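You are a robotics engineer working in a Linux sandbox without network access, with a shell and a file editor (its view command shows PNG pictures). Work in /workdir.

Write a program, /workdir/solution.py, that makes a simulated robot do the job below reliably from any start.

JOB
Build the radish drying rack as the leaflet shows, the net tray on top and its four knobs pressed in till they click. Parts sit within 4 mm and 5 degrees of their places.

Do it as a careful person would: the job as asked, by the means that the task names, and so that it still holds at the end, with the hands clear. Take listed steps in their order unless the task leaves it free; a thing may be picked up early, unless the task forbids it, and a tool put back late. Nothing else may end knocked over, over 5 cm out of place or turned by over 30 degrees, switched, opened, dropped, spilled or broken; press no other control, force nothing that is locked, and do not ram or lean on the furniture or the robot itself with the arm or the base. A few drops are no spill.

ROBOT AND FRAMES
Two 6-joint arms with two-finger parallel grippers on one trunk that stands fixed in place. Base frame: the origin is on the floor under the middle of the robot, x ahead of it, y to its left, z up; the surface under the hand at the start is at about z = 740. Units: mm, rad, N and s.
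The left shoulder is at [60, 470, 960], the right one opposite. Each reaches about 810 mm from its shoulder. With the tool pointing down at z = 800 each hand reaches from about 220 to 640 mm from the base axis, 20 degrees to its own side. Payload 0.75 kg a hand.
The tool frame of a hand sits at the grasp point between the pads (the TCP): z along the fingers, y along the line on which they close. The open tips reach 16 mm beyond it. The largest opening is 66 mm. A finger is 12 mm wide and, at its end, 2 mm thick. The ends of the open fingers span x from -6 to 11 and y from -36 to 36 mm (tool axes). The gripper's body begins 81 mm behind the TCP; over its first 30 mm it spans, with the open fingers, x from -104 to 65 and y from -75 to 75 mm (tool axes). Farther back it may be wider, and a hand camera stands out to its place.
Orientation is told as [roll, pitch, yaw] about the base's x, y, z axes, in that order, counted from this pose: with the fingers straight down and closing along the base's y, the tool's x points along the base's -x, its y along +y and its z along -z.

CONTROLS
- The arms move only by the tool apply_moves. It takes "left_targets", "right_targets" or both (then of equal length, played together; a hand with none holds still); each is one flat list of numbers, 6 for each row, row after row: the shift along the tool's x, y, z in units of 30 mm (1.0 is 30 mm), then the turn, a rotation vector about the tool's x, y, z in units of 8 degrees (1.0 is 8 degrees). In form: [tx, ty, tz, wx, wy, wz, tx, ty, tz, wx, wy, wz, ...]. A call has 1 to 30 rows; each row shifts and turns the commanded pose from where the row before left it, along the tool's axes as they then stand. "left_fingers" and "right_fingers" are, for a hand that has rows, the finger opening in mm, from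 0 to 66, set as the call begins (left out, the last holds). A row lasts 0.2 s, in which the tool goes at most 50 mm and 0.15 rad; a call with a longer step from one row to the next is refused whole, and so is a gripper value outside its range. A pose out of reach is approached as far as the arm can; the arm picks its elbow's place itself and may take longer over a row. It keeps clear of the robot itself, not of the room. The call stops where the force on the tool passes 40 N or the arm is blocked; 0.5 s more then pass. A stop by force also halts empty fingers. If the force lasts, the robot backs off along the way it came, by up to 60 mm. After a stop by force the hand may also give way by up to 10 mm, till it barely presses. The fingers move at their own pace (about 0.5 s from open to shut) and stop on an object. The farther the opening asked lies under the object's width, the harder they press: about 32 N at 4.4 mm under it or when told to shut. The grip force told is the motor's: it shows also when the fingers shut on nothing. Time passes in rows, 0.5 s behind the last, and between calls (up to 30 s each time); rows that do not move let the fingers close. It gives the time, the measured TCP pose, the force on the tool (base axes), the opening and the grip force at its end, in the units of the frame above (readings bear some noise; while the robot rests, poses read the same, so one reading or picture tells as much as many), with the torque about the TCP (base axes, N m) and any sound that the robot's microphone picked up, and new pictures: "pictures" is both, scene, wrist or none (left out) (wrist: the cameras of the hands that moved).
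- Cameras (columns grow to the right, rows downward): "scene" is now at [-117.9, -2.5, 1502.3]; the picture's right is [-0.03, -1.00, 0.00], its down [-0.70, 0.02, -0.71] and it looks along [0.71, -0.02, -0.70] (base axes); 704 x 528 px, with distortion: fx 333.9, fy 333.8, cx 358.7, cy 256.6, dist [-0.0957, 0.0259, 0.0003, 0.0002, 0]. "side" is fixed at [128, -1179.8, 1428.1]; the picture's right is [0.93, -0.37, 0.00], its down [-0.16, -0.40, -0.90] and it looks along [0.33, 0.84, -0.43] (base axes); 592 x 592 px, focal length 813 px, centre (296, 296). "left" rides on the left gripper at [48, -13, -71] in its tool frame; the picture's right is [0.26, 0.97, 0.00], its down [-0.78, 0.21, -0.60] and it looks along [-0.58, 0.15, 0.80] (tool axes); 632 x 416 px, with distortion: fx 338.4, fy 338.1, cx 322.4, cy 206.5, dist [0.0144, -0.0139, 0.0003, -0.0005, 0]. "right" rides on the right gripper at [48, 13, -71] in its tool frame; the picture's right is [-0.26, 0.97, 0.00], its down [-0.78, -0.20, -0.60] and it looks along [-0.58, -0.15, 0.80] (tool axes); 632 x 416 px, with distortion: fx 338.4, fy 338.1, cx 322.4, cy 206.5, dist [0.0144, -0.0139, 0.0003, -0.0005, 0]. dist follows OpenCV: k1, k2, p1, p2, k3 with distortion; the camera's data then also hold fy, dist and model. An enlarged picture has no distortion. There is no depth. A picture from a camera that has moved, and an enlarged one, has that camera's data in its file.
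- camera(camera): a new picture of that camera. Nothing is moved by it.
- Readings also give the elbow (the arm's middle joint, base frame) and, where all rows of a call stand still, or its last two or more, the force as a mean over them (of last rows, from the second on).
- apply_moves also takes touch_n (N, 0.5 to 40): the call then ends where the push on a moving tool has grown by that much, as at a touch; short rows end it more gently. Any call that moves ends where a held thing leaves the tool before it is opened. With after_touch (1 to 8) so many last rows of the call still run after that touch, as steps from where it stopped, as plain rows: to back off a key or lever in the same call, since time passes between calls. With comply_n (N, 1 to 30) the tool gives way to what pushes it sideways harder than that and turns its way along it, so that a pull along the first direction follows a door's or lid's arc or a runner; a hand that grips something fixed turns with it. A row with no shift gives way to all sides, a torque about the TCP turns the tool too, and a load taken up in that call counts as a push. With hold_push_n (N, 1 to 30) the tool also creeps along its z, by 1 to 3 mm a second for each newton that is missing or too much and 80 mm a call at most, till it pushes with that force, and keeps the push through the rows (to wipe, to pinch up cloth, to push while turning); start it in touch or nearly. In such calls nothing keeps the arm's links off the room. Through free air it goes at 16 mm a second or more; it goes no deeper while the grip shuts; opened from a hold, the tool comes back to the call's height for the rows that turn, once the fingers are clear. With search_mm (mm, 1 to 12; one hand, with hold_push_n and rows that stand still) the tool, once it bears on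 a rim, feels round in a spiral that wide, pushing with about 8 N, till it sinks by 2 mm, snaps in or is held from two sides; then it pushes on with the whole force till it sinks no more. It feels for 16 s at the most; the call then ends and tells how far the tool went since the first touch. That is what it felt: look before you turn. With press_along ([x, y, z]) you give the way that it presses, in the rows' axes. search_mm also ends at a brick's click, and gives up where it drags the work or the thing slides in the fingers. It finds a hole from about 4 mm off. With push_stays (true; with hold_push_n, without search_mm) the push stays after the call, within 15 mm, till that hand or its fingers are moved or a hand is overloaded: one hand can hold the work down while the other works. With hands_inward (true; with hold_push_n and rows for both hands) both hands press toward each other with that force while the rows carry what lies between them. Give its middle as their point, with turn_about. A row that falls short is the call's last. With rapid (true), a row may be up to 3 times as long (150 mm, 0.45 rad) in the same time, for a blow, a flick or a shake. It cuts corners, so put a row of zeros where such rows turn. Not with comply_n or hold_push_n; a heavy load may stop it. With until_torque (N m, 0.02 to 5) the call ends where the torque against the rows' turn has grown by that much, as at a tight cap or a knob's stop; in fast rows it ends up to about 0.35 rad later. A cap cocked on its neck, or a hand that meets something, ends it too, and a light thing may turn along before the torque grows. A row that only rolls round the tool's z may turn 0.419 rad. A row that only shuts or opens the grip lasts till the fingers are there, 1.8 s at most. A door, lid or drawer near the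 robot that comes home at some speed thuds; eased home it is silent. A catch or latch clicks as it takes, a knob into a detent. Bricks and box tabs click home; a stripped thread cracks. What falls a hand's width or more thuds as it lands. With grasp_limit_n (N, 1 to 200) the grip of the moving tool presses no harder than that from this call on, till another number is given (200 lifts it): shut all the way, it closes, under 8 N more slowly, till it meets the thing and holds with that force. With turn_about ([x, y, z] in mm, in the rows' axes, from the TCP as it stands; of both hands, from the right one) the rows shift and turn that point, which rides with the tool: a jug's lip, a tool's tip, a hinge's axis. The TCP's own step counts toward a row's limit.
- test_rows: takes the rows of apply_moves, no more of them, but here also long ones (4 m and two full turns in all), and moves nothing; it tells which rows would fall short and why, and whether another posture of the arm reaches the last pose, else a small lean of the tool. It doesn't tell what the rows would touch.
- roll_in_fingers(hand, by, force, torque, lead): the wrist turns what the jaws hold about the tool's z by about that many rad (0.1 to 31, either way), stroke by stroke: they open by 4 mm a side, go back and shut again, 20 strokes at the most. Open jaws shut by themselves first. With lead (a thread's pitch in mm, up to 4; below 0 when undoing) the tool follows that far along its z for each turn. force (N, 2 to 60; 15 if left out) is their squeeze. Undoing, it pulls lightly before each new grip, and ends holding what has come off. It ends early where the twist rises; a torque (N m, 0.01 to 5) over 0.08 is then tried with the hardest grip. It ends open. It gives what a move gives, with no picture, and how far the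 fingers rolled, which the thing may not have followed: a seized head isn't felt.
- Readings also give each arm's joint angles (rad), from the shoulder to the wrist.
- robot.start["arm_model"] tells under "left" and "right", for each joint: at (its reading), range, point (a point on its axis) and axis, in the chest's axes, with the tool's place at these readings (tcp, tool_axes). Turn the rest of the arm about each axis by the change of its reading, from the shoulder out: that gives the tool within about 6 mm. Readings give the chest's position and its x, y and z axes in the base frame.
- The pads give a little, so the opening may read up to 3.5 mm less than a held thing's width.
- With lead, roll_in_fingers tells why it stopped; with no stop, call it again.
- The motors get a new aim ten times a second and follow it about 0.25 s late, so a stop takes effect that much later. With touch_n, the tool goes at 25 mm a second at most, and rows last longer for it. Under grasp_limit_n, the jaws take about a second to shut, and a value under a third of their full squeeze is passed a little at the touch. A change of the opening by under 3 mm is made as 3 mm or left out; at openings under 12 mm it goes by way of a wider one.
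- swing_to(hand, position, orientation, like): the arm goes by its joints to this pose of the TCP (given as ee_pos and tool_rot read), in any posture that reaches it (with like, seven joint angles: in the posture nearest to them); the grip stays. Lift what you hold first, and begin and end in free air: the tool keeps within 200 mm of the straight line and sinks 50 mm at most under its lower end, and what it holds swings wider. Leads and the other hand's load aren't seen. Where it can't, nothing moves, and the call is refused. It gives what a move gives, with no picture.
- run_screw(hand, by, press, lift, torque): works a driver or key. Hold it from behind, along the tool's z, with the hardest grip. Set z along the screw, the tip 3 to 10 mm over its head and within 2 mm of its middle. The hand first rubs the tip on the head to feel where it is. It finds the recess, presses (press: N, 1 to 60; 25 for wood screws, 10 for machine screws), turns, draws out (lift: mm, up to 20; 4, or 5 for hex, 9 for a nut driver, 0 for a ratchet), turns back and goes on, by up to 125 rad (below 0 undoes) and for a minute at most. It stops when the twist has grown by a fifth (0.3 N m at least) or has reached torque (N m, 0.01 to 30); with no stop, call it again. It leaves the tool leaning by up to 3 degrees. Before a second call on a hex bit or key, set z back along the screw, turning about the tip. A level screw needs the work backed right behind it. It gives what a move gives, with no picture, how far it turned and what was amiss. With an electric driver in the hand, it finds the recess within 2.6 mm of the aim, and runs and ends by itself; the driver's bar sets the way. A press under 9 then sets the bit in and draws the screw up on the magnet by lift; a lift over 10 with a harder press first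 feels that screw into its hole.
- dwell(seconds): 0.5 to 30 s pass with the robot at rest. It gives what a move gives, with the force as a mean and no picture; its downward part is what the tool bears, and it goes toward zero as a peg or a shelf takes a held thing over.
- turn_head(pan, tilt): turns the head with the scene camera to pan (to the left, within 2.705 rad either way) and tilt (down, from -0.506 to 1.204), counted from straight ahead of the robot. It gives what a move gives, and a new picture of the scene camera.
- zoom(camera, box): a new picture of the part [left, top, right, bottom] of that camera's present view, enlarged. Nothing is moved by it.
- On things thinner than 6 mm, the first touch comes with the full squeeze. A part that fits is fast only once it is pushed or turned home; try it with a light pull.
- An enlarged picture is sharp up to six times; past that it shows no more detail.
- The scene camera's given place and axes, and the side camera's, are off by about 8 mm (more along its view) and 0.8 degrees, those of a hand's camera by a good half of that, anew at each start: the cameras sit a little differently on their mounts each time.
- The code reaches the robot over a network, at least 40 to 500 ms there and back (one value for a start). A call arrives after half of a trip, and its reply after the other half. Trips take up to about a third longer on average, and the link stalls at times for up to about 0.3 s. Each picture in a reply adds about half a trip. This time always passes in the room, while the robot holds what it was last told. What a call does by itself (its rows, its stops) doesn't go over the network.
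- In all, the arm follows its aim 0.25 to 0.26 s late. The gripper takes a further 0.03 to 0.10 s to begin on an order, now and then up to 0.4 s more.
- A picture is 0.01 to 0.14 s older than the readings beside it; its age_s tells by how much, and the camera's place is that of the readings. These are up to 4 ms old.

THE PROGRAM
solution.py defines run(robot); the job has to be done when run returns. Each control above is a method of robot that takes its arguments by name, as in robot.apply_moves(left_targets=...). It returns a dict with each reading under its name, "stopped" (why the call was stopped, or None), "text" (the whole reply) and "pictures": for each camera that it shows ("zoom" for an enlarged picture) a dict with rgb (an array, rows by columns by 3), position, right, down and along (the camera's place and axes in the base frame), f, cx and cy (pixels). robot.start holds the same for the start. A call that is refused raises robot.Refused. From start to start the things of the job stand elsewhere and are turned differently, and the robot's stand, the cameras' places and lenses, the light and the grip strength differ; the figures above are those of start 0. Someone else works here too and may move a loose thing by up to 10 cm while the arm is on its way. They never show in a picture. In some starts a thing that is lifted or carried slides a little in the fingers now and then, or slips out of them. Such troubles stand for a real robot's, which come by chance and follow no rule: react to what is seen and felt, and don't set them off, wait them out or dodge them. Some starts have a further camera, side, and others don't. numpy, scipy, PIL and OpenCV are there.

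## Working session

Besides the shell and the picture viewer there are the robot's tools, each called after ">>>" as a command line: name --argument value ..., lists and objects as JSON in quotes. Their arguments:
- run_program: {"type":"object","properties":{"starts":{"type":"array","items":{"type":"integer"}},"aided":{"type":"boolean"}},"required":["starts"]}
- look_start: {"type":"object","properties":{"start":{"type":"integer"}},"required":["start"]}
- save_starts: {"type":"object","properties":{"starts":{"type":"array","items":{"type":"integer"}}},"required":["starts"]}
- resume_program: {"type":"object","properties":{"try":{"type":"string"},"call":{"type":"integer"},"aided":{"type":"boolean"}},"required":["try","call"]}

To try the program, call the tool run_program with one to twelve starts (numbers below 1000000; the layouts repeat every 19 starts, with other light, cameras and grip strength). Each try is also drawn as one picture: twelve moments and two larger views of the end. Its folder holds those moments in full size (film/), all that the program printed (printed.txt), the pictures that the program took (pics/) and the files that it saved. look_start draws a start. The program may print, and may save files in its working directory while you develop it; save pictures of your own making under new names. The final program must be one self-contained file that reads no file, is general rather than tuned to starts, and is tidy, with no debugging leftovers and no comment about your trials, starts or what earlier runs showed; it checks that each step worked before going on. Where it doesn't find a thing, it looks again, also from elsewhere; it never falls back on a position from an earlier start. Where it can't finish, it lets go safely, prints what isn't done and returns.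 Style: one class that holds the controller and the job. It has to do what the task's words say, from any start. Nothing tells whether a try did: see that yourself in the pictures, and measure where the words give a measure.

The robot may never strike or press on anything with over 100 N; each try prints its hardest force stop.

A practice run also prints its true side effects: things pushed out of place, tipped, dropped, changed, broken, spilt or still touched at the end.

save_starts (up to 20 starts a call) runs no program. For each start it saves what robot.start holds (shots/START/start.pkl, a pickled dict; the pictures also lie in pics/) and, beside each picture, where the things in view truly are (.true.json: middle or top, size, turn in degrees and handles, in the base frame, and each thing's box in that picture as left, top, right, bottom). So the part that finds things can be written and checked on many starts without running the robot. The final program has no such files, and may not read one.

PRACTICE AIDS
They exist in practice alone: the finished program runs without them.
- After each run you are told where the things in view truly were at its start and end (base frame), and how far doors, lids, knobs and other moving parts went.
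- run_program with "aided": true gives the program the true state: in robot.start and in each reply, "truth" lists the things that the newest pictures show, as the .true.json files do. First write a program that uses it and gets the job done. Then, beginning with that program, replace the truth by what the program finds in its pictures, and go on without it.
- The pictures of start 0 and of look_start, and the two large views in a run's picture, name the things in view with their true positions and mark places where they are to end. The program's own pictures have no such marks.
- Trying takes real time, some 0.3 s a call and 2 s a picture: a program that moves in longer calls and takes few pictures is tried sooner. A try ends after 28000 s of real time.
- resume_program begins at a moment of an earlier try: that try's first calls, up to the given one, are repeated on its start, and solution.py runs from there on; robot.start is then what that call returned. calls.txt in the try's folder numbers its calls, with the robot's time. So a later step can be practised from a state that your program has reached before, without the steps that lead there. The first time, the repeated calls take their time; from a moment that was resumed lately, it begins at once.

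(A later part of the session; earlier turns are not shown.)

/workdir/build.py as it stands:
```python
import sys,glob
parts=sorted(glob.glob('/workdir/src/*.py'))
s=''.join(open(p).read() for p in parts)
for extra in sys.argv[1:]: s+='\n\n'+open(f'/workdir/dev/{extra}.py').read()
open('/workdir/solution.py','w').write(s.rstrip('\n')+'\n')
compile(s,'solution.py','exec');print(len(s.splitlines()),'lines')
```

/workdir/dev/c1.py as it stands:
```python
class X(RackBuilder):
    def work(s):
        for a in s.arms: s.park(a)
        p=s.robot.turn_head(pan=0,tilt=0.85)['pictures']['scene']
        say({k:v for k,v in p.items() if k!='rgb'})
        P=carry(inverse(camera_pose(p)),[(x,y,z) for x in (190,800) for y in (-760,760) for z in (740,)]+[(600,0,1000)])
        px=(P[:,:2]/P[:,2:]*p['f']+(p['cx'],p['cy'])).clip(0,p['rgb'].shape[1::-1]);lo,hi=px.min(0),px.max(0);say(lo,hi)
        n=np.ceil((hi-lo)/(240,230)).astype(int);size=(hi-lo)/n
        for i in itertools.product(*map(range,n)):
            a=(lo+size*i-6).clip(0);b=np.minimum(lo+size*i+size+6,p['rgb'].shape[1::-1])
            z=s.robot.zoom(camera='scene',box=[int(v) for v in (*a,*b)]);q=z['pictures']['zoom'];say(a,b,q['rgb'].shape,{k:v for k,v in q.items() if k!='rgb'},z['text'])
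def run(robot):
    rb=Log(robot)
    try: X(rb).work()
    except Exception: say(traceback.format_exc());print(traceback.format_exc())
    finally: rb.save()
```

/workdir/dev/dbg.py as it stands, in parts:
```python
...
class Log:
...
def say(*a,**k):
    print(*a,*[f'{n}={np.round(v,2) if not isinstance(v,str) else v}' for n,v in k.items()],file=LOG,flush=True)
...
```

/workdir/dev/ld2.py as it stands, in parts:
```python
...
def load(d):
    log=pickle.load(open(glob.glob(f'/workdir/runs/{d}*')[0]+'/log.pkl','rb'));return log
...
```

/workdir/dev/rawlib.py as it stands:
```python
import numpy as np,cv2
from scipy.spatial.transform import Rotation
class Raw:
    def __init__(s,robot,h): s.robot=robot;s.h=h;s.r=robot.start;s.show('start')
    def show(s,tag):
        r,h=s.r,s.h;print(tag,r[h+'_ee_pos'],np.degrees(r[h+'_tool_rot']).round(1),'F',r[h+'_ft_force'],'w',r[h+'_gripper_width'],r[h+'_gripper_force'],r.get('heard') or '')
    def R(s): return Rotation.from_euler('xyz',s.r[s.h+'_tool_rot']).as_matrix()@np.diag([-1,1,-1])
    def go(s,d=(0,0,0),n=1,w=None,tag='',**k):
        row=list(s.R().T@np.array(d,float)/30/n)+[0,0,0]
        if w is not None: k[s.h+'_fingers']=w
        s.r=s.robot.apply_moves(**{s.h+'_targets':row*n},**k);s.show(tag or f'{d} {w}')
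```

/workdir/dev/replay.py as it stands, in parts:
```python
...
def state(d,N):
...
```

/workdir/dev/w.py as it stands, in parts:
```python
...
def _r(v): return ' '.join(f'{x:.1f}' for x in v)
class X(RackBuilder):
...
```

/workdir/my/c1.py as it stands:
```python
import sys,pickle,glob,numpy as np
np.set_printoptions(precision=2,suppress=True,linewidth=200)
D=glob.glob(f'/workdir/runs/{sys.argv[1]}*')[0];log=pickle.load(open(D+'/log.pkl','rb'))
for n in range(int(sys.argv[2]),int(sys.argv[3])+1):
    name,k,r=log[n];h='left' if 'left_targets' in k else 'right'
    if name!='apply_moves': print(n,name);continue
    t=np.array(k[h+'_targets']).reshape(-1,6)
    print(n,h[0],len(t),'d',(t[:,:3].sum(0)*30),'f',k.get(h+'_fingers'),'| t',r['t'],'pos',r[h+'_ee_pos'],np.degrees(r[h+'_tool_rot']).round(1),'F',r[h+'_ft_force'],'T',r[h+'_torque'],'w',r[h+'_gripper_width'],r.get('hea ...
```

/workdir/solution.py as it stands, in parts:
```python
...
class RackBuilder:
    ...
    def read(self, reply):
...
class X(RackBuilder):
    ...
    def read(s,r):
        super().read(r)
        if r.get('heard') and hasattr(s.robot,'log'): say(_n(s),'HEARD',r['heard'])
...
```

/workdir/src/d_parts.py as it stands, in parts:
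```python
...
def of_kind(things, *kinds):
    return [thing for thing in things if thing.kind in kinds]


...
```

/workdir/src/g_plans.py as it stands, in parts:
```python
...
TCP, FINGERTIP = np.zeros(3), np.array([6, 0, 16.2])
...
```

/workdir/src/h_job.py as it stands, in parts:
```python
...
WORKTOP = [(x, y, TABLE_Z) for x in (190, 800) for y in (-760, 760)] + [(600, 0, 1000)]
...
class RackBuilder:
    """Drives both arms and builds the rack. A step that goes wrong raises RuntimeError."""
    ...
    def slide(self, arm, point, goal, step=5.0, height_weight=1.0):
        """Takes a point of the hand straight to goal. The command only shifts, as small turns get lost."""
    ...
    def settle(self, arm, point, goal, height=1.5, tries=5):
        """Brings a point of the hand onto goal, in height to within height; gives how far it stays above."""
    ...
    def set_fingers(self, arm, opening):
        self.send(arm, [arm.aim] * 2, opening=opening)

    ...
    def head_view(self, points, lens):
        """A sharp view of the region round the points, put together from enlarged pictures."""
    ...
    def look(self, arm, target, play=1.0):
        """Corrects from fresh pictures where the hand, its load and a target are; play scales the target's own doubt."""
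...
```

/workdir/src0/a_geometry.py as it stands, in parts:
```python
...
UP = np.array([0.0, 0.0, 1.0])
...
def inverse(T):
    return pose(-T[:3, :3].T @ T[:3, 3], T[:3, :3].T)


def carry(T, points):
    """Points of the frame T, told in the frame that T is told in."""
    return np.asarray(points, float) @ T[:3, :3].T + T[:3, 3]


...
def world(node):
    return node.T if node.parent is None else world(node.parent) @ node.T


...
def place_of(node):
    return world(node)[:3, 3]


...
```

```bash
cd /workdir && for p in "80 150 169" "81 496 515" "83 455 474" "87 445 464"; do set -- $p; echo == $1; python my/c1.py 044_start$1 $2 $3 | cut -c1-200; grep -E "^\[($(seq -s'|' $2 $3)) " runs/044_start$1/dbg.txt | cut -c1-170; done
```

```text
== 80
150 l 1 d [-0.86  0.82 -1.08] f None | t 362.2 pos [394.1, 127.5, 836.0] [ -0.7 -15.7 -37.6] F [0.4, -0.8, -0.4] T [-0.02, -0.04, -0.03] w 17.2  
151 l 2 d [ 1.4  -2.69  0.24] f None | t 363.4 pos [392.2, 128.9, 834.9] [ -0.6 -15.5 -38. ] F [1.5, -0.7, 0.2] T [0.06, 0.04, -0.01] w 17.2  
152 l 2 d [-7.49 -1.94 -4.27] f None | t 364.6 pos [393.4, 126.4, 838.4] [ -1.  -16.5 -37.8] F [-1.2, 0.7, 0.4] T [0.07, 0.05, 0.0] w 17.2  
153 l 2 d [7.53 2.85 7.47] f None | t 365.7 pos [394.6, 125.2, 835.1] [ -1.2 -17.5 -37.8] F [0.2, 0.6, 1.1] T [0.04, 0.06, 0.01] w 17.2  
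154 l 1 d [6.56 1.62 6.47] f None | t 366.7 pos [391.2, 128.2, 828.1] [ -1.3 -17.5 -37.8] F [1.4, -0.1, 0.3] T [0.03, 0.07, 0.0] w 17.2  
155 l 1 d [-0.37  0.76 -0.21] f None | t 367.7 pos [391.1, 128.2, 826.9] [ -1.3 -17.6 -37.9] F [-0.6, 0.1, 1.5] T [0.07, 0.04, -0.01] w 17.2  
156 l 1 d [-6.31 -0.13 -2.97] f None | t 368.6 pos [391.3, 128.0, 826.8] [ -1.1 -17.  -38. ] F [-2.6, 2.5, -0.3] T [-0.04, -0.07, -0.04] w 17.2  
157 l 1 d [-1.8   0.48 -1.16] f None | t 369.6 pos [393.0, 127.8, 827.7] [ -1.1 -17.  -38. ] F [-2.1, 2.5, 0.6] T [-0.05, -0.06, 0.0] w 17.2  
158 l 1 d [0. 0. 0.] f None | t 370.6 pos [393.1, 127.6, 827.8] [ -1.1 -17.  -38. ] F [-2.4, 1.6, 0.2] T [-0.07, -0.07, -0.01] w 17.2  
159 l 1 d [0.71 0.04 5.13] f None | t 371.9 pos [393.4, 127.2, 824.3] [ -1.1 -17.  -38. ] F [-1.1, 0.8, 1.4] T [0.09, 0.07, 0.0] w 17.2  
160 l 1 d [ 0.5  -0.92  1.86] f None | t 372.9 pos [393.5, 127.2, 823.4] [ -1.1 -16.9 -38. ] F [-4.7, 3.8, 5.1] T [0.14, 0.16, -0.02] w 17.2  
161 l 1 d [-0.18 -0.43 -3.32] f None | t 373.9 pos [393.5, 127.1, 823.4] [ -1.1 -16.9 -38. ] F [-1.3, 1.4, 2.6] T [0.0, 0.01, 0.0] w 17.2  
162 l 1 d [7.87 2.16 7.54] f None | t 374.8 pos [392.5, 128.4, 819.3] [ -1.3 -17.6 -38. ] F [1.6, -2.3, 1.5] T [0.02, 0.08, -0.01] w 17.2  
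163 l 1 d [ 1.48 -0.36  3.9 ] f None | t 375.8 pos [392.5, 128.5, 816.4] [ -1.3 -17.7 -38. ] F [0.3, -1.8, 2.0] T [0.04, 0.0, 0.0] w 17.2  
164 l 1 d [ 0.58 -0.07  2.5 ] f None | t 376.8 pos [392.5, 128.3, 814.8] [ -1.3 -17.7 -38. ] F [0.9, -0.9, 1.1] T [0.05, 0.06, 0.0] w 17.2  
165 l 1 d [0.66 0.11 2.36] f None | t 377.7 pos [393.0, 127.9, 814.4] [ -1.4 -17.9 -37.9] F [-1.7, 0.3, 7.3] T [0.14, 0.16, 0.01] w 17.2  
166 l 1 d [0. 0. 0.] f None | t 378.7 pos [393.2, 127.9, 814.1] [ -1.4 -18.  -37.9] F [-0.6, 0.6, 7.7] T [0.13, 0.15, 0.0] w 17.2  
167 l 2 d [0. 0. 0.] f 38.37480875991501 | t 380.4 pos [392.8, 129.0, 810.5] [ -1.3 -17.6 -37.7] F [0.5, -1.1, 0.9] T [0.03, 0.04, 0.02] w 38.2 thud 
168 l 5 d [ -5.08  -2.91 -57.32] f None | t 382.2 pos [382.7, 138.2, 854.3] [ -1.  -16.6 -37.6] F [2.7, -2.5, -1.3] T [-0.05, -0.08, -0.02] w 38.2  
169 l 1 d [0. 0. 0.] f None | t 383.2 pos [382.2, 138.4, 854.3] [ -1.  -16.5 -37.6] F [2.3, -2.2, -1.3] T [-0.06, -0.06, -0.03] w 38.2  
[150 362s]     settle z=44.0 n=2 off 0.8 1.1 -1.6 F 0.4 -0.8 -0.4
[152 365s]     square n=2 off 0.4 0.2 -0.1
[157 370s]     settle z=35.0 n=4 off 0.3 0.2 -0.7 F -2.1 2.5 0.6
[158 371s]   look l drip tray rel 0.0 0.2 -0.0 moved 0.1 0.1 -0.0 a=0.93/193 all=0.93/193  hold -0.0 0.0 0.1 0.0 0.1 -0.0 a=0.69/105
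[158 371s]     settle z=35.0 n=0 off 0.3 0.1 -0.6 F -2.4 1.6 0.2
[161 374s]     settle z=29.0 n=3 off 0.6 -0.4 1.0 F -1.3 1.4 2.6
[162 375s]     settle z=26.0 n=1 off -0.1 0.3 -0.1 F 1.6 -2.3 1.5
[163 376s]     settle z=23.0 n=1 off -0.1 0.3 0.1 F 0.3 -1.8 2.0
[164 377s]     settle z=20.5 n=1 off -0.1 0.1 1.0 F 0.9 -0.9 1.1
[165 378s]     settle z=19.0 n=1 off 0.5 -0.5 2.1 F -1.7 0.3 7.3
[166 379s]   look l drip tray rel -0.1 0.2 0.5 moved -0.0 0.0 -0.0 a=0.97/159 all=0.97/159  hold -0.5 0.0 0.0 -0.2 -0.0 0.1 a=0.46/100
[166 379s]   lower True -0.0 0.1 0.6 -0.6 -0.4 -0.2
[167 380s] HEARD thud
[169 383s]   look l post rel 1.5 2.3 -0.3 moved 0.5 2.1 -0.0 a=0.00/97 all=0.69/316 
[169 383s] !!! the post is not where it was < look<look<leave<leave<move<move<fill_corner
== 81
496 l 11 d [ -1.59  -3.09 -11.57] f None | t 922.9 pos [362.0, 117.1, 935.5] [  3.6 -20.1 -50.6] F [2.4, -2.1, -1.2] T [0.04, 0.06, -0.01] w 17.1  
497 l 1 d [0. 0. 0.] f None | t 923.9 pos [361.9, 117.1, 935.6] [  3.6 -20.1 -50.7] F [1.6, -2.3, -0.7] T [0.04, 0.06, 0.02] w 17.1  
498 l 1 d [ 1.92 -1.1   3.36] f None | t 925.3 pos [360.9, 116.6, 934.0] [  3.6 -20.3 -50.7] F [1.7, -2.8, 0.4] T [0.09, 0.09, 0.02] w 17.1  
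499 l 2 d [ 7.59 -1.11  9.73] f None | t 926.5 pos [358.7, 119.6, 928.7] [  3.9 -22.1 -51.1] F [1.6, -1.4, 1.2] T [0.07, 0.02, 0.02] w 17.1  
500 l 1 d [-0.04 -0.53  2.68] f None | t 927.5 pos [358.6, 118.7, 927.8] [  3.9 -22.2 -51.2] F [0.5, 0.9, 0.1] T [0.04, 0.01, 0.01] w 17.1  
501 l 1 d [0.68 0.46 3.64] f None | t 928.5 pos [359.4, 117.4, 924.7] [  3.9 -22.3 -51.2] F [-0.8, 0.8, -0.1] T [0.06, 0.04, 0.06] w 17.1  
502 l 1 d [ 0.44  0.2  -0.64] f None | t 929.5 pos [359.4, 117.4, 924.5] [  3.9 -22.3 -51.2] F [0.0, -0.3, 1.6] T [0.01, 0.01, 0.03] w 17.1  
503 l 1 d [ 0.44 -0.23 -0.56] f None | t 930.5 pos [359.1, 117.7, 923.7] [  3.9 -22.2 -51.2] F [0.5, -1.7, 0.3] T [0.05, 0.04, 0.01] w 17.1  
504 l 1 d [0. 0. 0.] f None | t 931.5 pos [359.1, 117.8, 923.5] [  3.9 -22.2 -51.2] F [0.5, -0.1, 1.0] T [0.03, 0.05, -0.03] w 17.1  
505 l 1 d [ 3.4  -1.69  6.57] f None | t 932.9 pos [358.7, 118.1, 919.3] [  3.9 -22.4 -51.2] F [-0.5, 0.3, 1.7] T [0.05, 0.09, 0.04] w 17.1  
506 l 1 d [ 0.45 -0.46  0.98] f None | t 933.9 pos [357.8, 118.3, 917.2] [  3.9 -22.4 -51.2] F [0.6, 0.0, 2.3] T [0.09, 0.08, 0.05] w 17.1  
507 l 1 d [-0.4   0.94 -0.52] f None | t 934.9 pos [357.7, 118.3, 917.0] [  3.9 -22.4 -51.2] F [-0.1, 1.6, 0.6] T [0.0, 0.03, -0.01] w 17.1  
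508 l 1 d [0.43 0.2  2.44] f None | t 935.9 pos [357.8, 118.1, 915.5] [  3.9 -22.3 -51.2] F [-0.1, 0.2, 0.9] T [0.07, 0.05, 0.03] w 17.1  
509 l 1 d [-0.35  0.1   3.1 ] f None | t 936.8 pos [358.1, 117.8, 911.6] [  3.9 -22.1 -51.2] F [-0.8, 0.8, 1.1] T [0.09, 0.05, 0.03] w 17.1  
510 l 1 d [ 0.08 -1.03  2.04] f None | t 937.8 pos [358.8, 117.0, 910.3] [  3.9 -22.2 -51.2] F [-1.1, 2.0, 2.3] T [0.06, 0.08, 0.03] w 17.1  
511 l 1 d [2.6  0.22 1.94] f None | t 938.8 pos [359.7, 115.8, 910.7] [  3.9 -22.8 -51.3] F [-0.9, 1.4, 8.8] T [0.14, 0.17, 0.01] w 17.1  
512 l 1 d [0. 0. 0.] f None | t 939.8 pos [359.8, 115.8, 910.7] [  3.9 -22.9 -51.3] F [-1.1, 0.9, 7.7] T [0.08, 0.12, 0.01] w 17.1  
513 l 2 d [0. 0. 0.] f 38.198282790636114 | t 941.6 pos [359.1, 116.3, 908.7] [  3.9 -22.6 -51.3] F [-0.5, 0.0, 0.5] T [-0.1, -0.04, -0.03] w 38.4 thud, thud 
514 l 5 d [-11.92   3.45 -57.61] f None | t 943.4 pos [349.7, 126.8, 952.0] [  4.  -20.6 -51.3] F [0.4, -0.4, -1.3] T [-0.06, -0.07, -0.02] w 38.4 thud, thud, thud 
515 l 1 d [0. 0. 0.] f None | t 944.4 pos [349.7, 126.7, 952.4] [  4.  -20.7 -51.3] F [0.0, -1.2, -1.7] T [-0.04, -0.07, -0.03] w 38.4  
[497 924s]   look l slatted tray rel 0.8 -0.0 0.2 moved 0.3 -0.2 0.0 a=0.90/219 all=0.89/406  hold -2.6 -0.1 1.7 -0.2 3.0 0.0 a=0.62/68
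[498 925s]     settle z=134.2 n=1 off -0.0 -0.4 1.3 F 1.7 -2.8 0.4
[499 926s]     square n=1 off -0.4 -0.2 -0.2
[503 930s]     settle z=125.2 n=3 off 0.3 -0.3 -0.5 F 0.5 -1.7 0.3
[504 932s]   look l slatted tray rel -0.1 -0.1 0.3 moved -0.2 0.0 0.0 a=0.94/185 all=0.90/387  hold 0.0 -0.0 0.0 -0.0 0.0 0.0 a=0.46/70
[504 932s]     settle z=125.2 n=0 off 0.5 -0.1 -0.6 F 0.5 -0.1 1.0
[507 935s]     settle z=119.2 n=3 off -0.6 0.5 -1.2 F -0.1 1.6 0.6
[508 936s]     settle z=116.2 n=1 off -0.6 0.4 0.3 F -0.1 0.2 0.9
[509 937s]     settle z=113.2 n=1 off -0.3 0.2 -0.5 F -0.8 0.8 1.1
[510 938s]     settle z=110.7 n=1 off 0.5 -0.6 0.7 F -1.1 2.0 2.3
[511 939s]     settle z=109.2 n=1 off 1.9 -2.2 2.4 F -0.9 1.4 8.8
[512 940s]   look l slatted tray rel 0.9 -1.0 0.1 moved 1.5 -1.5 0.2 a=0.60/157 all=0.73/373  hold -1.7 0.3 0.8 -0.2 -2.9 0.1 a=0.40/65
[512 940s]   lower True 0.1 -0.0 -1.2 0.2 0.8 0.1
[513 942s] HEARD thud, thud
[514 943s] HEARD thud, thud, thud
[515 944s]   look l post rel -2.8 2.2 -1.6 moved -3.1 2.4 0.0 a=0.05/38 all=0.76/599 
[515 944s] !!! the post is not where it was < look<look<leave<leave<move<move<fill_corner
== 83
455 r 1 d [0. 0. 0.] f None | t 723.5 pos [537.8, -171.1, 824.2] [  1.3 -14.9  30.2] F [0.6, -0.1, -1.5] T [0.03, -0.04, -0.02] w 17.6  
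456 r 13 d [ 33.01 146.92 -98.36] f None | t 726.9 pos [408.6, -92.0, 931.8] [  1.  -16.6  47.2] F [-0.9, 0.1, 1.6] T [-0.04, 0.03, 0.02] w 17.6  
457 r 1 d [0. 0. 0.] f None | t 727.8 pos [408.5, -92.1, 931.5] [  1.  -16.6  47.2] F [1.2, 0.8, 1.0] T [-0.07, 0.02, -0.02] w 17.6  
458 r 3 d [ 3.13 -0.05  9.01] f None | t 729.4 pos [408.1, -92.2, 922.8] [  1.  -16.6  47.2] F [-0.1, 0.0, 1.3] T [-0.08, 0.08, -0.01] w 17.6  
459 r 1 d [ 0.88 -0.19  2.69] f None | t 730.2 pos [408.1, -92.1, 919.7] [  1.  -16.6  47.2] F [0.6, 0.3, 1.0] T [-0.06, 0.05, -0.01] w 17.6  
460 r 1 d [0. 0. 0.] f None | t 731.0 pos [408.0, -92.1, 919.4] [  1.  -16.6  47.2] F [0.7, 1.1, 1.9] T [-0.08, 0.02, 0.01] w 17.6  
461 r 1 d [ 1.48 -0.06  5.41] f None | t 732.2 pos [408.2, -92.1, 915.2] [  1.  -16.6  47.2] F [-0.8, -1.1, 4.3] T [-0.11, 0.09, 0.01] w 17.6  
462 r 1 d [ 0.47 -0.73  1.31] f None | t 733.1 pos [407.8, -92.5, 912.2] [  1.  -16.5  47.1] F [0.1, 0.0, 1.4] T [-0.06, 0.08, 0.01] w 17.6  
463 r 1 d [-5.18  0.68 -4.23] f None | t 733.9 pos [408.2, -92.1, 913.2] [  1.  -16.1  47.2] F [-2.6, -2.9, -1.5] T [0.0, -0.01, 0.01] w 17.6  
464 r 1 d [-0.64 -0.78  2.31] f None | t 734.7 pos [409.2, -90.9, 912.4] [  1.  -16.1  47.2] F [-2.8, -1.9, 0.0] T [-0.03, 0.02, -0.01] w 17.6  
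465 r 1 d [ 2.04  0.66 -6.13] f None | t 735.6 pos [408.6, -91.6, 912.4] [  1.  -15.8  47.2] F [0.9, 1.6, -0.3] T [0.04, -0.03, -0.03] w 17.6  
466 r 1 d [1.31 0.32 4.05] f None | t 736.4 pos [408.5, -91.6, 911.3] [  1.  -15.9  47.2] F [1.4, 1.5, -0.4] T [-0.09, 0.04, -0.01] w 17.6  
467 r 1 d [ 2.38 -0.22  6.03] f None | t 737.2 pos [408.0, -92.1, 907.1] [  1.  -16.2  47.2] F [1.0, 1.8, 0.1] T [-0.09, 0.04, 0.0] w 17.6  
468 r 1 d [ 1.33 -0.28  3.95] f None | t 738.1 pos [408.2, -92.0, 906.3] [  1.  -16.5  47.2] F [0.7, -1.0, 4.4] T [-0.1, 0.1, -0.02] w 17.6  
469 r 1 d [-1.09 -0.09  2.27] f None | t 738.9 pos [408.5, -91.6, 906.3] [  1.  -16.6  47.2] F [-1.6, -2.8, 5.2] T [-0.11, 0.13, -0.01] w 17.6  
470 r 1 d [-0.97  0.02  1.31] f None | t 739.8 pos [409.2, -91.0, 906.2] [  1.  -16.7  47.2] F [-2.9, -3.9, 7.0] T [-0.11, 0.17, 0.01] w 17.6  
471 r 1 d [0. 0. 0.] f None | t 740.6 pos [409.3, -90.8, 906.2] [  1.  -16.7  47.2] F [-2.5, -4.2, 7.2] T [-0.11, 0.15, 0.04] w 17.6  
472 r 2 d [0. 0. 0.] f 37.765274293502735 | t 743.5 pos [409.4, -90.7, 906.3] [  1.  -16.8  47.2] F [1.0, 0.5, 0.0] T [-0.04, 0.06, 0.03] w 37.7 thud, thud 
473 r 5 d [ -2.96   1.29 -59.82] f None | t 745.1 pos [399.5, -101.3, 944.4] [  1.1 -14.6  47.2] F [1.2, 0.0, -1.5] T [0.08, -0.05, -0.03] w 37.7 thud, thud, thud, thud 
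474 r 1 d [0. 0. 0.] f None | t 746.0 pos [399.5, -101.2, 944.7] [  1.1 -14.6  47.2] F [0.2, -0.6, -1.1] T [0.07, -0.01, 0.0] w 37.7  
[455 724s]   look r   hold -0.4 0.5 -0.2 -0.2 -0.2 0.1 a=0.94/68
[457 728s]   look r slatted tray rel 0.4 0.1 0.2 moved 0.3 -0.1 0.0 a=0.85/273 all=0.86/450  hold 0.1 -0.1 -0.1 -0.2 -0.1 0.1 a=0.42/36
[457 728s]     settle z=133.9 n=0 off 0.4 0.2 2.5 F 1.2 0.8 1.0
[457 728s]     square n=0 off -0.2 0.3 0.0
[459 730s]     settle z=124.9 n=1 off -0.1 0.3 -0.3 F 0.6 0.3 1.0
[460 731s]   look r slatted tray rel 0.0 0.3 0.3 moved -0.2 0.2 0.1 a=0.86/189 all=0.86/377  hold 0.0 0.1 -0.1 0.1 0.0 -0.0 a=0.51/39
[460 731s]     settle z=124.9 n=0 off -0.0 -0.1 -0.4 F 0.7 1.1 1.9
[463 734s]     settle z=118.9 n=3 off -0.2 -0.4 -0.6 F -2.6 -2.9 -1.5
[466 736s]     settle z=115.9 n=3 off 0.0 -0.1 0.5 F 1.4 1.5 -0.4
[467 737s]     settle z=112.9 n=1 off -0.3 -0.3 -0.7 F 1.0 1.8 0.1
[468 738s]     settle z=110.4 n=1 off 0.0 0.0 1.0 F 0.7 -1.0 4.4
[470 740s]     settle z=108.9 n=2 off 1.1 1.2 2.4 F -2.9 -3.9 7.0
[471 741s]   look r slatted tray rel 0.8 0.8 0.2 moved 1.1 1.2 0.2 a=0.85/162 all=0.86/372  hold -0.0 -0.1 -0.0 -0.1 -0.1 0.0 a=0.24/49
[471 741s]   lower True -0.1 -0.0 0.1 0.3 -0.6 0.1
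[472 744s] HEARD thud, thud
[473 745s] HEARD thud, thud, thud, thud
[474 746s]   look r post rel 0.1 -2.3 -0.3 moved 0.1 -2.1 -0.0 a=0.07/42 all=0.37/560 
[474 746s] !!! the post is not where it was < look<look<leave<leave<move<move<fill_corner
== 87
445 l 13 d [  30.02 -150.77  -84.39] f None | t 745.1 pos [378.4, -13.1, 928.3] [ -3.  -17.  -44.4] F [-0.8, -0.4, 1.4] T [0.04, 0.08, -0.01] w 17.8  
446 l 1 d [0. 0. 0.] f None | t 745.9 pos [378.3, -13.0, 928.0] [ -3.  -17.  -44.4] F [0.2, -0.5, 0.6] T [0.05, 0.07, 0.0] w 17.8  
447 l 1 d [ 0.67 -3.21  0.3 ] f None | t 747.2 pos [377.4, -13.4, 927.4] [ -3.  -17.  -44.3] F [-0.5, 0.2, 0.8] T [0.01, 0.04, 0.0] w 17.8  
448 l 2 d [1.53 0.94 6.53] f None | t 748.2 pos [377.1, -14.2, 922.1] [ -3.  -17.1 -44.2] F [0.8, -0.3, 2.4] T [0.04, 0.08, 0.04] w 17.8  
449 l 1 d [-0.92  0.82  1.95] f None | t 749.0 pos [377.2, -14.1, 918.4] [ -3.  -16.8 -44.3] F [-0.3, 1.1, 0.4] T [0.04, 0.05, -0.01] w 17.8  
450 l 1 d [0. 0. 0.] f None | t 749.8 pos [377.2, -14.0, 918.2] [ -3.  -16.8 -44.3] F [-1.5, 0.7, 0.3] T [0.03, 0.07, 0.0] w 17.8  
451 l 1 d [-0.76  0.32  4.21] f None | t 751.0 pos [377.9, -15.0, 914.0] [ -3.  -16.7 -44.3] F [-1.5, 1.7, 0.4] T [0.06, 0.0, 0.04] w 17.8  
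452 l 1 d [ 1.16  0.73 -7.66] f None | t 751.8 pos [377.3, -14.3, 913.7] [ -2.9 -16.5 -44.3] F [0.2, -1.7, -0.6] T [-0.06, -0.01, -0.02] w 17.8  
453 l 1 d [0.73 0.37 3.17] f None | t 752.6 pos [376.9, -13.5, 912.1] [ -2.9 -16.4 -44.4] F [1.7, -3.1, 0.5] T [0.03, -0.01, 0.02] w 17.8  
454 l 1 d [1.49 0.75 6.23] f None | t 753.5 pos [377.4, -14.0, 910.2] [ -2.9 -16.7 -44.4] F [0.2, -1.2, 1.4] T [0.08, 0.0, 0.03] w 17.8  
455 l 1 d [0.37 0.38 1.15] f None | t 754.3 pos [377.3, -13.6, 907.7] [ -2.9 -16.7 -44.4] F [0.8, -1.7, 0.6] T [0.08, 0.01, 0.01] w 17.8  
456 l 1 d [-2.52 -0.69  0.06] f None | t 755.2 pos [377.4, -13.8, 907.7] [ -2.9 -16.5 -44.4] F [-1.7, 3.6, -0.7] T [-0.08, -0.02, -0.01] w 17.8  
457 l 1 d [-0.26  0.23  1.56] f None | t 756.0 pos [377.9, -14.3, 906.6] [ -2.9 -16.3 -44.5] F [-3.0, 3.8, -0.8] T [-0.05, -0.02, -0.01] w 17.8  
458 l 1 d [ 0.14 -0.58  2.61] f None | t 756.8 pos [377.8, -14.3, 904.2] [ -2.9 -16.1 -44.5] F [-3.5, 3.8, 0.0] T [0.07, 0.03, -0.02] w 17.8  
459 l 1 d [-0.12  0.95  1.97] f None | t 757.6 pos [378.3, -14.7, 904.3] [ -2.9 -16.2 -44.5] F [-3.9, 4.2, 1.4] T [0.09, 0.06, 0.02] w 17.8  
460 l 1 d [ 0.14 -0.38  1.76] f None | t 758.4 pos [379.1, -15.8, 904.7] [ -3.  -16.5 -44.5] F [-3.6, 4.8, 2.9] T [0.08, 0.08, 0.01] w 17.8  
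461 l 1 d [0. 0. 0.] f None | t 759.2 pos [379.2, -16.0, 904.8] [ -3.  -16.5 -44.5] F [-2.1, 3.5, 3.4] T [0.08, 0.03, -0.03] w 17.8  
462 l 2 d [0. 0. 0.] f 37.70776022550748 | t 760.9 pos [379.8, -15.7, 901.5] [ -3.  -16.3 -44.5] F [-2.3, 2.8, 0.2] T [0.05, 0.0, -0.03] w 37.7 thud, thud, thud 
463 l 5 d [ -0.6  -4.8 -60.5] f None | t 762.5 pos [370.1, -5.4, 944.7] [ -2.6 -15.3 -44.5] F [2.0, -3.3, -1.1] T [-0.08, -0.02, -0.01] w 37.7 thud 
464 l 1 d [0. 0. 0.] f None | t 763.3 pos [369.9, -5.2, 944.8] [ -2.6 -15.2 -44.6] F [1.1, -3.4, -0.8] T [-0.1, -0.02, -0.01] w 37.7  
[446 746s]   look l slatted tray rel 0.9 0.3 -0.2 moved 0.5 0.1 0.0 a=0.90/228 all=0.86/428  hold 0.1 -0.0 -0.2 -0.0 -0.1 -0.0 a=0.54/89
[447 747s]     settle z=134.0 n=1 off 0.3 0.5 -0.3 F -0.5 0.2 0.8
[447 747s]     square n=0 off 0.2 0.2 -0.3
[449 749s]     settle z=125.0 n=1 off -0.2 -0.1 -0.3 F -0.3 1.1 0.4
[450 750s]   look l slatted tray rel 0.0 0.0 -0.2 moved -0.1 0.0 0.0 a=0.89/191 all=0.88/399  hold 0.1 -0.0 0.0 0.0 -0.1 -0.0 a=0.47/87
[450 750s]     settle z=125.0 n=0 off -0.2 -0.2 -0.1 F -1.5 0.7 0.3
[453 753s]     settle z=119.0 n=3 off -0.8 0.5 -0.2 F 1.7 -3.1 0.5
[456 755s]     settle z=116.0 n=3 off -0.3 0.1 -1.6 F -1.7 3.6 -0.7
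[457 756s]     settle z=113.0 n=1 off 0.1 -0.3 0.3 F -3.0 3.8 -0.8
[458 757s]     settle z=110.5 n=1 off -0.2 -0.1 0.4 F -3.5 3.8 0.0
[460 758s]     settle z=109.0 n=2 off 1.2 -2.0 2.4 F -3.6 4.8 2.9
[461 759s]   look l slatted tray rel 1.1 -1.3 0.4 moved 1.5 -1.7 0.2 a=0.88/163 all=0.83/388  hold 0.0 -0.1 -0.1 -0.1 -0.0 0.0 a=0.07/89
[461 759s]   lower True -0.0 -0.0 -0.1 0.0 -0.0 -0.2
[462 761s] HEARD thud, thud, thud
[463 762s] HEARD thud
[464 763s]   look l post rel 0.3 -0.2 -1.5 moved -0.5 0.7 0.0 a=0.10/39 all=0.81/622 
[464 763s] !!! the post is not where it was < look<look<leave<leave<move<move<fill_corner
```

```bash
cd /workdir && cat > dev/e4.py <<'EOF'
def posts(r,near):
    out=[]
    for t in r.get('truth') or []:
        c=np.array(t.get('centre',[0,0,0]))
        if ('post' in t['name'] and abs(c[2]-785)>3 and np.linalg.norm(c[:2]-near[:2])<260) or 'tray' in t['name'] and np.linalg.norm(c[:2]-near[:2])<160:
            out.append(f"{t['name'][:7]} {c.tolist()} t{t.get('tilt')}")
    print('   ',' | '.join(out))
def run(robot):
    h=min(('left','right'),key=lambda h:robot.start[h+'_gripper_width'])
    a=Raw(robot,h);p=np.array(robot.start[h+'_ee_pos'])
    a.go(pictures='both');posts(a.r,p)
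    exec(PLAN)
    a.go(pictures='both');posts(a.r,p)
PLAN="""
a.go(n=2,w=38)
"""
EOF
cat dev/rawlib.py dev/e4.py > solution.py; grep -n "grasp_limit" -r src0 | head
```

```text
(no output)
```

>>> resume_program --try "044_start80" --call 166 --aided true

```text
start 80: the program ran to its end; ended at 383 s after 3 calls; force stops 0; side effects: none; picture: runs/045_start80/film.png
truly, at the start (base frame, mm): drip tray middle [512.0, -11.0, 756.0], turned 163.0 degrees; slatted tray middle [552.0, 510.0, 756.0], turned 90.0 degrees; net tray middle [522.0, -398.0, 756.0], turned 90.0 degrees; bamboo post middle [498.0, 272.0, 785.0], turned -92.0 degrees; bamboo post middle [528.0, -178.0, 785.0], turned -95.0 degrees; bamboo post middle [546.0, 270.0, 785.0], turned -92.0 degrees; bamboo post middle [576.0, -182.0, 785.0], turned -95.0 degrees; bamboo post middle [594.0, 268.0, 785.0], turned -92.0 degrees; bamboo post middle [624.0, -186.0, 785.0], turned -95.0 degrees; bamboo post middle [642.0, 267.0, 785.0], turned -92.0 degrees; bamboo post middle [672.0, -190.0, 785.0], turned -95.0 degrees; corner knob middle [414.0, 180.0, 752.0], turned -51.0 degrees; corner knob middle [383.0, -283.0, 752.0], turned 149.0 degrees; corner knob middle [658.0, 146.0, 752.0], turned -154.0 degrees; corner knob middle [334.0, -58.0, 752.0], turned -57.0 degrees; peg board middle [552.0, -180.0, 748.0], turned -95.0 degrees
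truly, at the end (base frame, mm): drip tray middle [463.0, 14.0, 756.0], turned 93.0 degrees; slatted tray middle [552.0, 510.0, 756.0], turned 90.0 degrees; net tray middle [522.0, -398.0, 756.0], turned 90.0 degrees; bamboo post middle [525.0, 127.0, 801.0], turned -118.0 degrees; bamboo post middle [528.0, -178.0, 785.0], turned -95.0 degrees; bamboo post middle [390.0, 120.0, 801.0], turned -117.0 degrees; bamboo post middle [576.0, -182.0, 785.0], turned -95.0 degrees; bamboo post middle [594.0, 269.0, 785.0], turned -92.0 degrees; bamboo post middle [624.0, -186.0, 785.0], turned -95.0 degrees; bamboo post middle [642.0, 267.0, 785.0], turned -92.0 degrees; bamboo post middle [672.0, -190.0, 785.0], turned -95.0 degrees; corner knob middle [414.0, 180.0, 752.0], turned -51.0 degrees; corner knob middle [383.0, -283.0, 752.0], turned 149.0 degrees; corner knob middle [400.0, 363.0, 752.0], turned 90.0 degrees; corner knob middle [334.0, -58.0, 752.0], turned -57.0 degrees; peg board middle [522.0, 271.0, 748.0], turned -92.0 degrees
start [393.2, 127.9, 814.2] [ -1.4 -18.  -37.9] F [-0.9, 0.4, 8.1] w 17.2 32.7 
(0, 0, 0) None [393.2, 127.8, 814.1] [ -1.4 -18.  -37.9] F [-1.1, -0.2, 8.5] w 17.2 33.3 
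    drip tr [463.0, 14.0, 756.0] t0 | bamboo  [525.0, 127.0, 801.0] t0 | bamboo  [389.0, 121.0, 801.0] t1
(0, 0, 0) 38 [392.8, 128.9, 810.5] [ -1.3 -17.6 -37.7] F [1.2, 0.2, 0.7] w 38.2 0.0 
(0, 0, 0) None [392.6, 129.1, 810.3] [ -1.3 -17.6 -37.7] F [0.8, -1.3, 0.8] w 38.2 0.0 
    drip tr [463.0, 14.0, 756.0] t0 | bamboo  [525.0, 127.0, 801.0] t0 | bamboo  [390.0, 120.0, 801.0] t0
```

```bash
cd /workdir && sed -i 's/^    a.go(pictures=.both.);posts(a.r,p)\n    exec//' dev/e4.py && python - <<'EOF'
s=open('/workdir/dev/e4.py').read()
s=s.replace("    a.go(pictures='both');posts(a.r,p)\n    exec","    posts(a.r,p)\n    exec").replace("w=38)","w=38.37480875991501)")
open('/workdir/dev/e4.py','w').write(s)
EOF
cat dev/rawlib.py dev/e4.py > solution.py; cat runs/044_start80/calls.txt | sed -n 160,172p | cut -c1-200
```

```text
160 372.9 s apply_moves
161 373.9 s apply_moves
162 374.8 s apply_moves
163 375.8 s apply_moves
164 376.8 s apply_moves
165 377.7 s apply_moves
166 378.7 s apply_moves
167 380.4 s apply_moves
168 382.2 s apply_moves
169 383.2 s apply_moves
170 389.6 s apply_moves
171 390.9 s turn_head
172 391.3 s zoom
```

>>> resume_program --try "044_start80" --call 166 --aided true

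```text
start 80: the program ran to its end; ended at 382 s after 2 calls; force stops 0; side effects: none; picture: runs/046_start80/film.png
truly, at the start (base frame, mm): drip tray middle [512.0, -11.0, 756.0], turned 163.0 degrees; slatted tray middle [552.0, 510.0, 756.0], turned 90.0 degrees; net tray middle [522.0, -398.0, 756.0], turned 90.0 degrees; bamboo post middle [498.0, 272.0, 785.0], turned -92.0 degrees; bamboo post middle [528.0, -178.0, 785.0], turned -95.0 degrees; bamboo post middle [546.0, 270.0, 785.0], turned -92.0 degrees; bamboo post middle [576.0, -182.0, 785.0], turned -95.0 degrees; bamboo post middle [594.0, 268.0, 785.0], turned -92.0 degrees; bamboo post middle [624.0, -186.0, 785.0], turned -95.0 degrees; bamboo post middle [642.0, 267.0, 785.0], turned -92.0 degrees; bamboo post middle [672.0, -190.0, 785.0], turned -95.0 degrees; corner knob middle [414.0, 180.0, 752.0], turned -51.0 degrees; corner knob middle [383.0, -283.0, 752.0], turned 149.0 degrees; corner knob middle [658.0, 146.0, 752.0], turned -154.0 degrees; corner knob middle [334.0, -58.0, 752.0], turned -57.0 degrees; peg board middle [552.0, -180.0, 748.0], turned -95.0 degrees
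truly, at the end (base frame, mm): drip tray middle [459.0, 14.0, 756.0], turned 95.0 degrees; slatted tray middle [552.0, 510.0, 756.0], turned 90.0 degrees; net tray middle [522.0, -398.0, 756.0], turned 90.0 degrees; bamboo post middle [507.0, 194.0, 750.0], turned 174.0 degrees; bamboo post middle [528.0, -178.0, 785.0], turned -95.0 degrees; bamboo post middle [381.0, 117.0, 801.0], turned -84.0 degrees; bamboo post middle [576.0, -182.0, 785.0], turned -95.0 degrees; bamboo post middle [594.0, 269.0, 785.0], turned -92.0 degrees; bamboo post middle [624.0, -186.0, 785.0], turned -95.0 degrees; bamboo post middle [642.0, 267.0, 785.0], turned -92.0 degrees; bamboo post middle [672.0, -190.0, 785.0], turned -95.0 degrees; corner knob middle [414.0, 180.0, 752.0], turned -51.0 degrees; corner knob middle [383.0, -283.0, 752.0], turned 149.0 degrees; corner knob middle [400.0, 363.0, 752.0], turned 90.0 degrees; corner knob middle [334.0, -58.0, 752.0], turned -57.0 degrees; peg board middle [522.0, 271.0, 748.0], turned -92.0 degrees
start [393.2, 127.9, 814.2] [ -1.4 -18.  -37.9] F [-0.9, 0.4, 8.1] w 17.2 32.7 
    drip tr [463.0, 14.0, 756.0] t0 | bamboo  [525.0, 127.0, 801.0] t0 | bamboo  [389.0, 121.0, 801.0] t1
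(0, 0, 0) 38.37480875991501 [392.6, 128.8, 810.6] [ -1.3 -17.6 -37.7] F [0.3, -1.1, 0.8] w 38.2 0.1 
(0, 0, 0) None [392.5, 129.0, 810.3] [ -1.3 -17.6 -37.7] F [0.1, -1.4, 1.3] w 38.2 0.1 
    drip tr [459.0, 14.0, 756.0] t0 | bamboo  [507.0, 194.0, 750.0] t90 | bamboo  [381.0, 117.0, 801.0] t0
```

```bash
cd /workdir && cat dev/replay.py; pip list 2>/dev/null | grep -i -E "mujoco|bullet|drake|ode|numba|torch"; grep -h TRIAL runs/04[0-2]*/dbg.txt | cut -c1-130 | awk '{c[$4" "$6]++; if ($0~/POP|THUD/) print} END{for(k in c) print k,c[k]}'
```

```text
# replays a try offline up to a call, with the try's own code; gives the builder and the module's globals
import glob,pickle,os,sys,cv2,numpy as np,types,tempfile
class Stop(BaseException): pass
def decode(r):
    r=dict(r);r['pictures']={k:dict(p,rgb=cv2.imdecode(p['rgb'],1) if p['rgb'].ndim<3 else p['rgb']) for k,p in r.get('pictures',{}).items()};return r
def state(d,N):
    D=glob.glob(f'/workdir/runs/{d}*')[0];f=f'{D}/state_{N}.pkl'
    if os.path.exists(f): return pickle.load(open(f,'rb'))
    log=pickle.load(open(D+'/log.pkl','rb'));cwd=os.getcwd();os.chdir(tempfile.mkdtemp())
    G={'__name__':'x'};exec(open(D+'/solution.py').read(),G)
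    class Fake:
        start=log[0][2];Refused=KeyError;n=0
        def __getattr__(s,name):
            def g(**k):
                Fake.n+=1
                if Fake.n>N: raise Stop
                assert log[Fake.n][0]==name,(Fake.n,name,log[Fake.n][0])
                return decode(log[Fake.n][2])
            return g
    b=G['RackBuilder'](Fake())
    try: b.work()
    except Stop: pass
    os.chdir(cwd);st={k:v for k,v in b.__dict__.items() if k!='robot'};pickle.dump(st,open(f,'wb'));return st
def collect(d,method='look'):
    """States (and arguments) just before each call of a method, with the number of calls made by then."""
    D=glob.glob(f'/workdir/runs/{d}*')[0];f=f'{D}/states_{method}.pkl'
    if os.path.exists(f): return pickle.load(open(f,'rb'))
    log=pickle.load(open(D+'/log.pkl','rb'));cwd=os.getcwd();os.chdir(tempfile.mkdtemp())
    G={'__name__':'x'};exec(open(D+'/solution.py').read(),G);out=[]
    class Fake:
        start=log[0][2];Refused=KeyError;n=0
        def __getattr__(s,name):
            def g(**k):
                Fake.n+=1
                if Fake.n>=len(log) or log[Fake.n][0]!=name: raise Stop
                return decode(log[Fake.n][2])
            return g
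    B=G['RackBuilder'];orig=getattr(B,method)
    def hook(s,*a,**k):
        out.append((Fake.n,pickle.dumps(({k:v for k,v in s.__dict__.items() if k not in('robot','head_picture')},a))));return orig(s,*a,**k)
    setattr(B,method,hook)
    try: B(Fake()).work()
    except Stop: pass
    os.chdir(cwd);pickle.dump(out,open(f,'wb'));return out
if __name__=='__main__':
    for d in sys.argv[1:]: print(d,len(collect(d)))
TRIAL 134 cmd 2.0 h 2.5 est 2.2 hz 2.2 tilt 2 z 803.0 dF -2.3 0.8 0.5 -> None  POP
TRIAL 173 cmd 2.8 h 5.0 est 3.9 hz 4.3 tilt 4 z 805.0 dF 0.7 -0.6 0.2 -> None  POP
TRIAL 238 cmd 1.2 h 2.5 est 0.9 hz 2.7 tilt 1 z 804.0 dF 3.4 -1.7 0.2 -> (21, 805.0, -3.0)  POP
TRIAL 319 cmd 1.2 h 5.0 est 1.5 hz 4.8 tilt 2 z 806.0 dF 0.3 -0.6 -0.2 -> (11, 807.0, -16.0)  POP
TRIAL 367 cmd 2.0 h 2.5 est 3.2 hz 1.6 tilt 3 z 802.0 dF -0.9 -0.1 -1.4 -> None THUD POP
TRIAL 461 cmd 2.8 h 0.0 est 2.8 hz 0.7 tilt 3 z 801.0 dF -3.8 -5.5 2.6 -> None THUD POP
2.8 0.0 1
2.8 2.5 2
1.2 5.0 2
1.2 0.0 1
2.0 2.5 3
2.8  2
2.8 5.0 1
1.2 2.5 3
```

```bash
cd /workdir && cat > dev/e5.py <<'EOF'
exec(open('/workdir/dev/cfg5.py').read())
rng=np.random.default_rng(SEED)
def tr(s,p):
    c=[t for t in s.robot.truth if 'post' in t['name'] and np.linalg.norm(np.array(t['centre'])-p)<12]
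    return c[0] if c else None
def sig(s):
    return [(t['name'][:4],*t['centre'],t['tilt']) for t in s.robot.truth if 'tray' in t['name'] or 'post' in t['name']]
def run(robot):
    st=pickle.load(open(f'/workdir/runs/{RUN}/state_{CALL}.pkl','rb'))
    rb=Log(robot);s=X(rb);s.__dict__.update(st);s.robot=rb;s.read(robot.start)
    arm=min(s.arms,key=lambda a:a.width)
    post=min(of_kind(s.things,'post'),key=lambda t:np.linalg.norm(carry(world(t),42*UP)-place_of(arm.hand)));seat=post.parent
    s.slide(arm,TCP,place_of(arm.hand)+0.5*UP);RackBuilder.set_fingers(s,arm,30)
    local=inverse(arm.hand.T)@world(post);point=np.array([1.5,0,2.0])
    def nominal(): return carry(world(post),42*UP)
    def relook():
        RackBuilder.set_fingers(s,arm,38);s.look(arm,seat);s.head_view(WORKTOP,s.lens) if False else None
    res=[]
    try:
        relook()
        for name,count,f in CONDS:
            pops=0
            for k in range(count):
                RackBuilder.settle(s,arm,point,nominal(),1.0,3)
                e0=carry(arm.hand.T,point)-nominal();n0=len(rb.log)
                RackBuilder.set_fingers(s,arm,0);p0=carry(arm.hand.T,point);w=arm.width
                if w<15: raise RuntimeError('no post')
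                f(s,arm,point,p0)
                p1=carry(arm.hand.T,point);F=arm.force;a=tr(s,carry(world(post),29*UP));before=sig(s);n1=len(rb.log)
                OPEN(s,arm)
                b=tr(s,carry(world(post),29*UP));after=sig(s)
                heard=[(i-n1,x[2]['heard']) for i,x in enumerate(rb.log) if i>=n0 and x[2].get('heard')]
                big=[(x,y) for x,y in zip(before,after) if np.abs(np.subtract(x[1:],y[1:])).max()>2]
                say('TRIAL',name,k,n1,'e0',_r(e0),'e1',_r(p1-nominal()),'F',_r(F),'dF',_r(F-arm.force),'spring',_r(carry(arm.hand.T,point)-p1),'t',a and a['tilt'],b and b['tilt'],'dyaw',a and b and b['yaw']-a['yaw'],heard or '',big or '')
                if heard or big or not b or b['tilt']>3:
                    pops+=1;print('POP',name,k,heard,big)
                    if not b or b['tilt']>3: raise RuntimeError('gone')
                    relook()
                elif k%15==14: relook()
            print(name,count,'pops',pops)
    except Exception as e: say(traceback.format_exc());print('end',e)
EOF
cat > dev/cfg5.py <<'EOF'
SEED,RUN,CALL=1,'044_start80',166
def shift(lat,dz):
    def f(s,arm,point,p0):
        a=rng.random()*6.283
        if lat or dz: s.slide(arm,point,p0+(lat*np.cos(a),lat*np.sin(a),dz))
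    return f
def OPEN(s,arm): RackBuilder.set_fingers(s,arm,38)
CONDS=[('still',30,shift(0,0)),('lift1',30,shift(0,1)),('push1',30,shift(0,-1)),('push2.5',30,shift(0,-2.5)),('lat1',30,shift(1,0)),('lat2',30,shift(2,0)),('lat3',30,shift(3,0))]
EOF
cd dev && python -c "
from replay import state
for d,n in (('044_start80',166),('044_start81',512),('044_start83',471),('044_start87',461)): state(d,n);print(d)
"; cd ..; python build.py dbg w e5
```

```text
Still running in the background as job /tmp/bash_jobs.1000/c632fd528626 (pid 8541).
```

>>> resume_program --try "044_start80" --call 166 --aided true

```text
start 80: the program ran to its end; ended at 382 s after 2 calls; force stops 0; side effects: none; picture: runs/047_start80/film.png
truly, at the start (base frame, mm): drip tray middle [512.0, -11.0, 756.0], turned 163.0 degrees; slatted tray middle [552.0, 510.0, 756.0], turned 90.0 degrees; net tray middle [522.0, -398.0, 756.0], turned 90.0 degrees; bamboo post middle [498.0, 272.0, 785.0], turned -92.0 degrees; bamboo post middle [528.0, -178.0, 785.0], turned -95.0 degrees; bamboo post middle [546.0, 270.0, 785.0], turned -92.0 degrees; bamboo post middle [576.0, -182.0, 785.0], turned -95.0 degrees; bamboo post middle [594.0, 268.0, 785.0], turned -92.0 degrees; bamboo post middle [624.0, -186.0, 785.0], turned -95.0 degrees; bamboo post middle [642.0, 267.0, 785.0], turned -92.0 degrees; bamboo post middle [672.0, -190.0, 785.0], turned -95.0 degrees; corner knob middle [414.0, 180.0, 752.0], turned -51.0 degrees; corner knob middle [383.0, -283.0, 752.0], turned 149.0 degrees; corner knob middle [658.0, 146.0, 752.0], turned -154.0 degrees; corner knob middle [334.0, -58.0, 752.0], turned -57.0 degrees; peg board middle [552.0, -180.0, 748.0], turned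 -95.0 degrees
truly, at the end (base frame, mm): drip tray middle [459.0, 14.0, 756.0], turned 95.0 degrees; slatted tray middle [552.0, 510.0, 756.0], turned 90.0 degrees; net tray middle [522.0, -398.0, 756.0], turned 90.0 degrees; bamboo post middle [507.0, 194.0, 750.0], turned 174.0 degrees; bamboo post middle [528.0, -178.0, 785.0], turned -95.0 degrees; bamboo post middle [381.0, 117.0, 801.0], turned -84.0 degrees; bamboo post middle [576.0, -182.0, 785.0], turned -95.0 degrees; bamboo post middle [594.0, 269.0, 785.0], turned -92.0 degrees; bamboo post middle [624.0, -186.0, 785.0], turned -95.0 degrees; bamboo post middle [642.0, 267.0, 785.0], turned -92.0 degrees; bamboo post middle [672.0, -190.0, 785.0], turned -95.0 degrees; corner knob middle [414.0, 180.0, 752.0], turned -51.0 degrees; corner knob middle [383.0, -283.0, 752.0], turned 149.0 degrees; corner knob middle [400.0, 363.0, 752.0], turned 90.0 degrees; corner knob middle [334.0, -58.0, 752.0], turned -57.0 degrees; peg board middle [522.0, 271.0, 748.0], turned -92.0 degrees
start [393.2, 127.9, 814.2] [ -1.4 -18.  -37.9] F [-0.9, 0.4, 8.1] w 17.2 32.7 
    drip tr [463.0, 14.0, 756.0] t0 | bamboo  [525.0, 127.0, 801.0] t0 | bamboo  [389.0, 121.0, 801.0] t1
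(0, 0, 0) 38.37480875991501 [392.6, 128.8, 810.6] [ -1.3 -17.6 -37.7] F [0.3, -1.1, 0.8] w 38.2 0.1 
(0, 0, 0) None [392.5, 129.0, 810.3] [ -1.3 -17.6 -37.7] F [0.1, -1.4, 1.3] w 38.2 0.1 
    drip tr [459.0, 14.0, 756.0] t0 | bamboo  [507.0, 194.0, 750.0] t90 | bamboo  [381.0, 117.0, 801.0] t0
```

```bash
cd /workdir && grep -E "TRIAL|Error" runs/047*/dbg.txt | awk 'NR%4==1' | cut -c1-190 | head -60; tail -3 runs/047*/dbg.txt | cut -c1-300
```

```text
grep: runs/047*/dbg.txt: No such file or directory
tail: cannot open 'runs/047*/dbg.txt' for reading: No such file or directory
```

```bash
sleep 120; cat /tmp/bash_jobs.1000/c632fd528626/stdout; ls /workdir/runs/044_*/state*; top -bn1 | head -12
```

```text
044_start80
044_start81
044_start83
044_start87
2098 lines
/workdir/runs/044_start80/state_166.pkl
/workdir/runs/044_start81/state_512.pkl
/workdir/runs/044_start83/state_471.pkl
/workdir/runs/044_start87/state_461.pkl
top - 13:06:03 up  7:32,  0 users,  load average: 0.93, 0.98, 0.93
Tasks: 81 total, 1 running, 79 sleep, 0 d-sleep, 0 stopped, 1 zombie
%Cpu(s):  0.0 us,  0.0 sy,  0.0 ni, 97.6 id,  2.4 wa,  0.0 hi,  0.0 si,  0.0 st 
MiB Mem :   3984.7 total,   3531.2 free,    328.8 used,    363.2 buff/cache     
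MiB Swap:      0.0 total,      0.0 free,      0.0 used.   3655.9 avail Mem 

  PID USER      PR  NI    VIRT    RES    SHR S  %CPU  %MEM     TIME+ COMMAND
  430 root      20   0   35208  18264   5556 S   5.0   0.4   2:21.58 python3.13
    1 root      10 -10   66112  14080   9888 S   0.0   0.3   1:33.40 process_a+
    2 root      20   0       0      0      0 S   0.0   0.0   0:00.01 kthreadd
    3 root      20   0       0      0      0 S   0.0   0.0   0:00.00 pool_work+
    4 root       0 -20       0      0      0 I   0.0   0.0   0:00.00 kworker/R+
```

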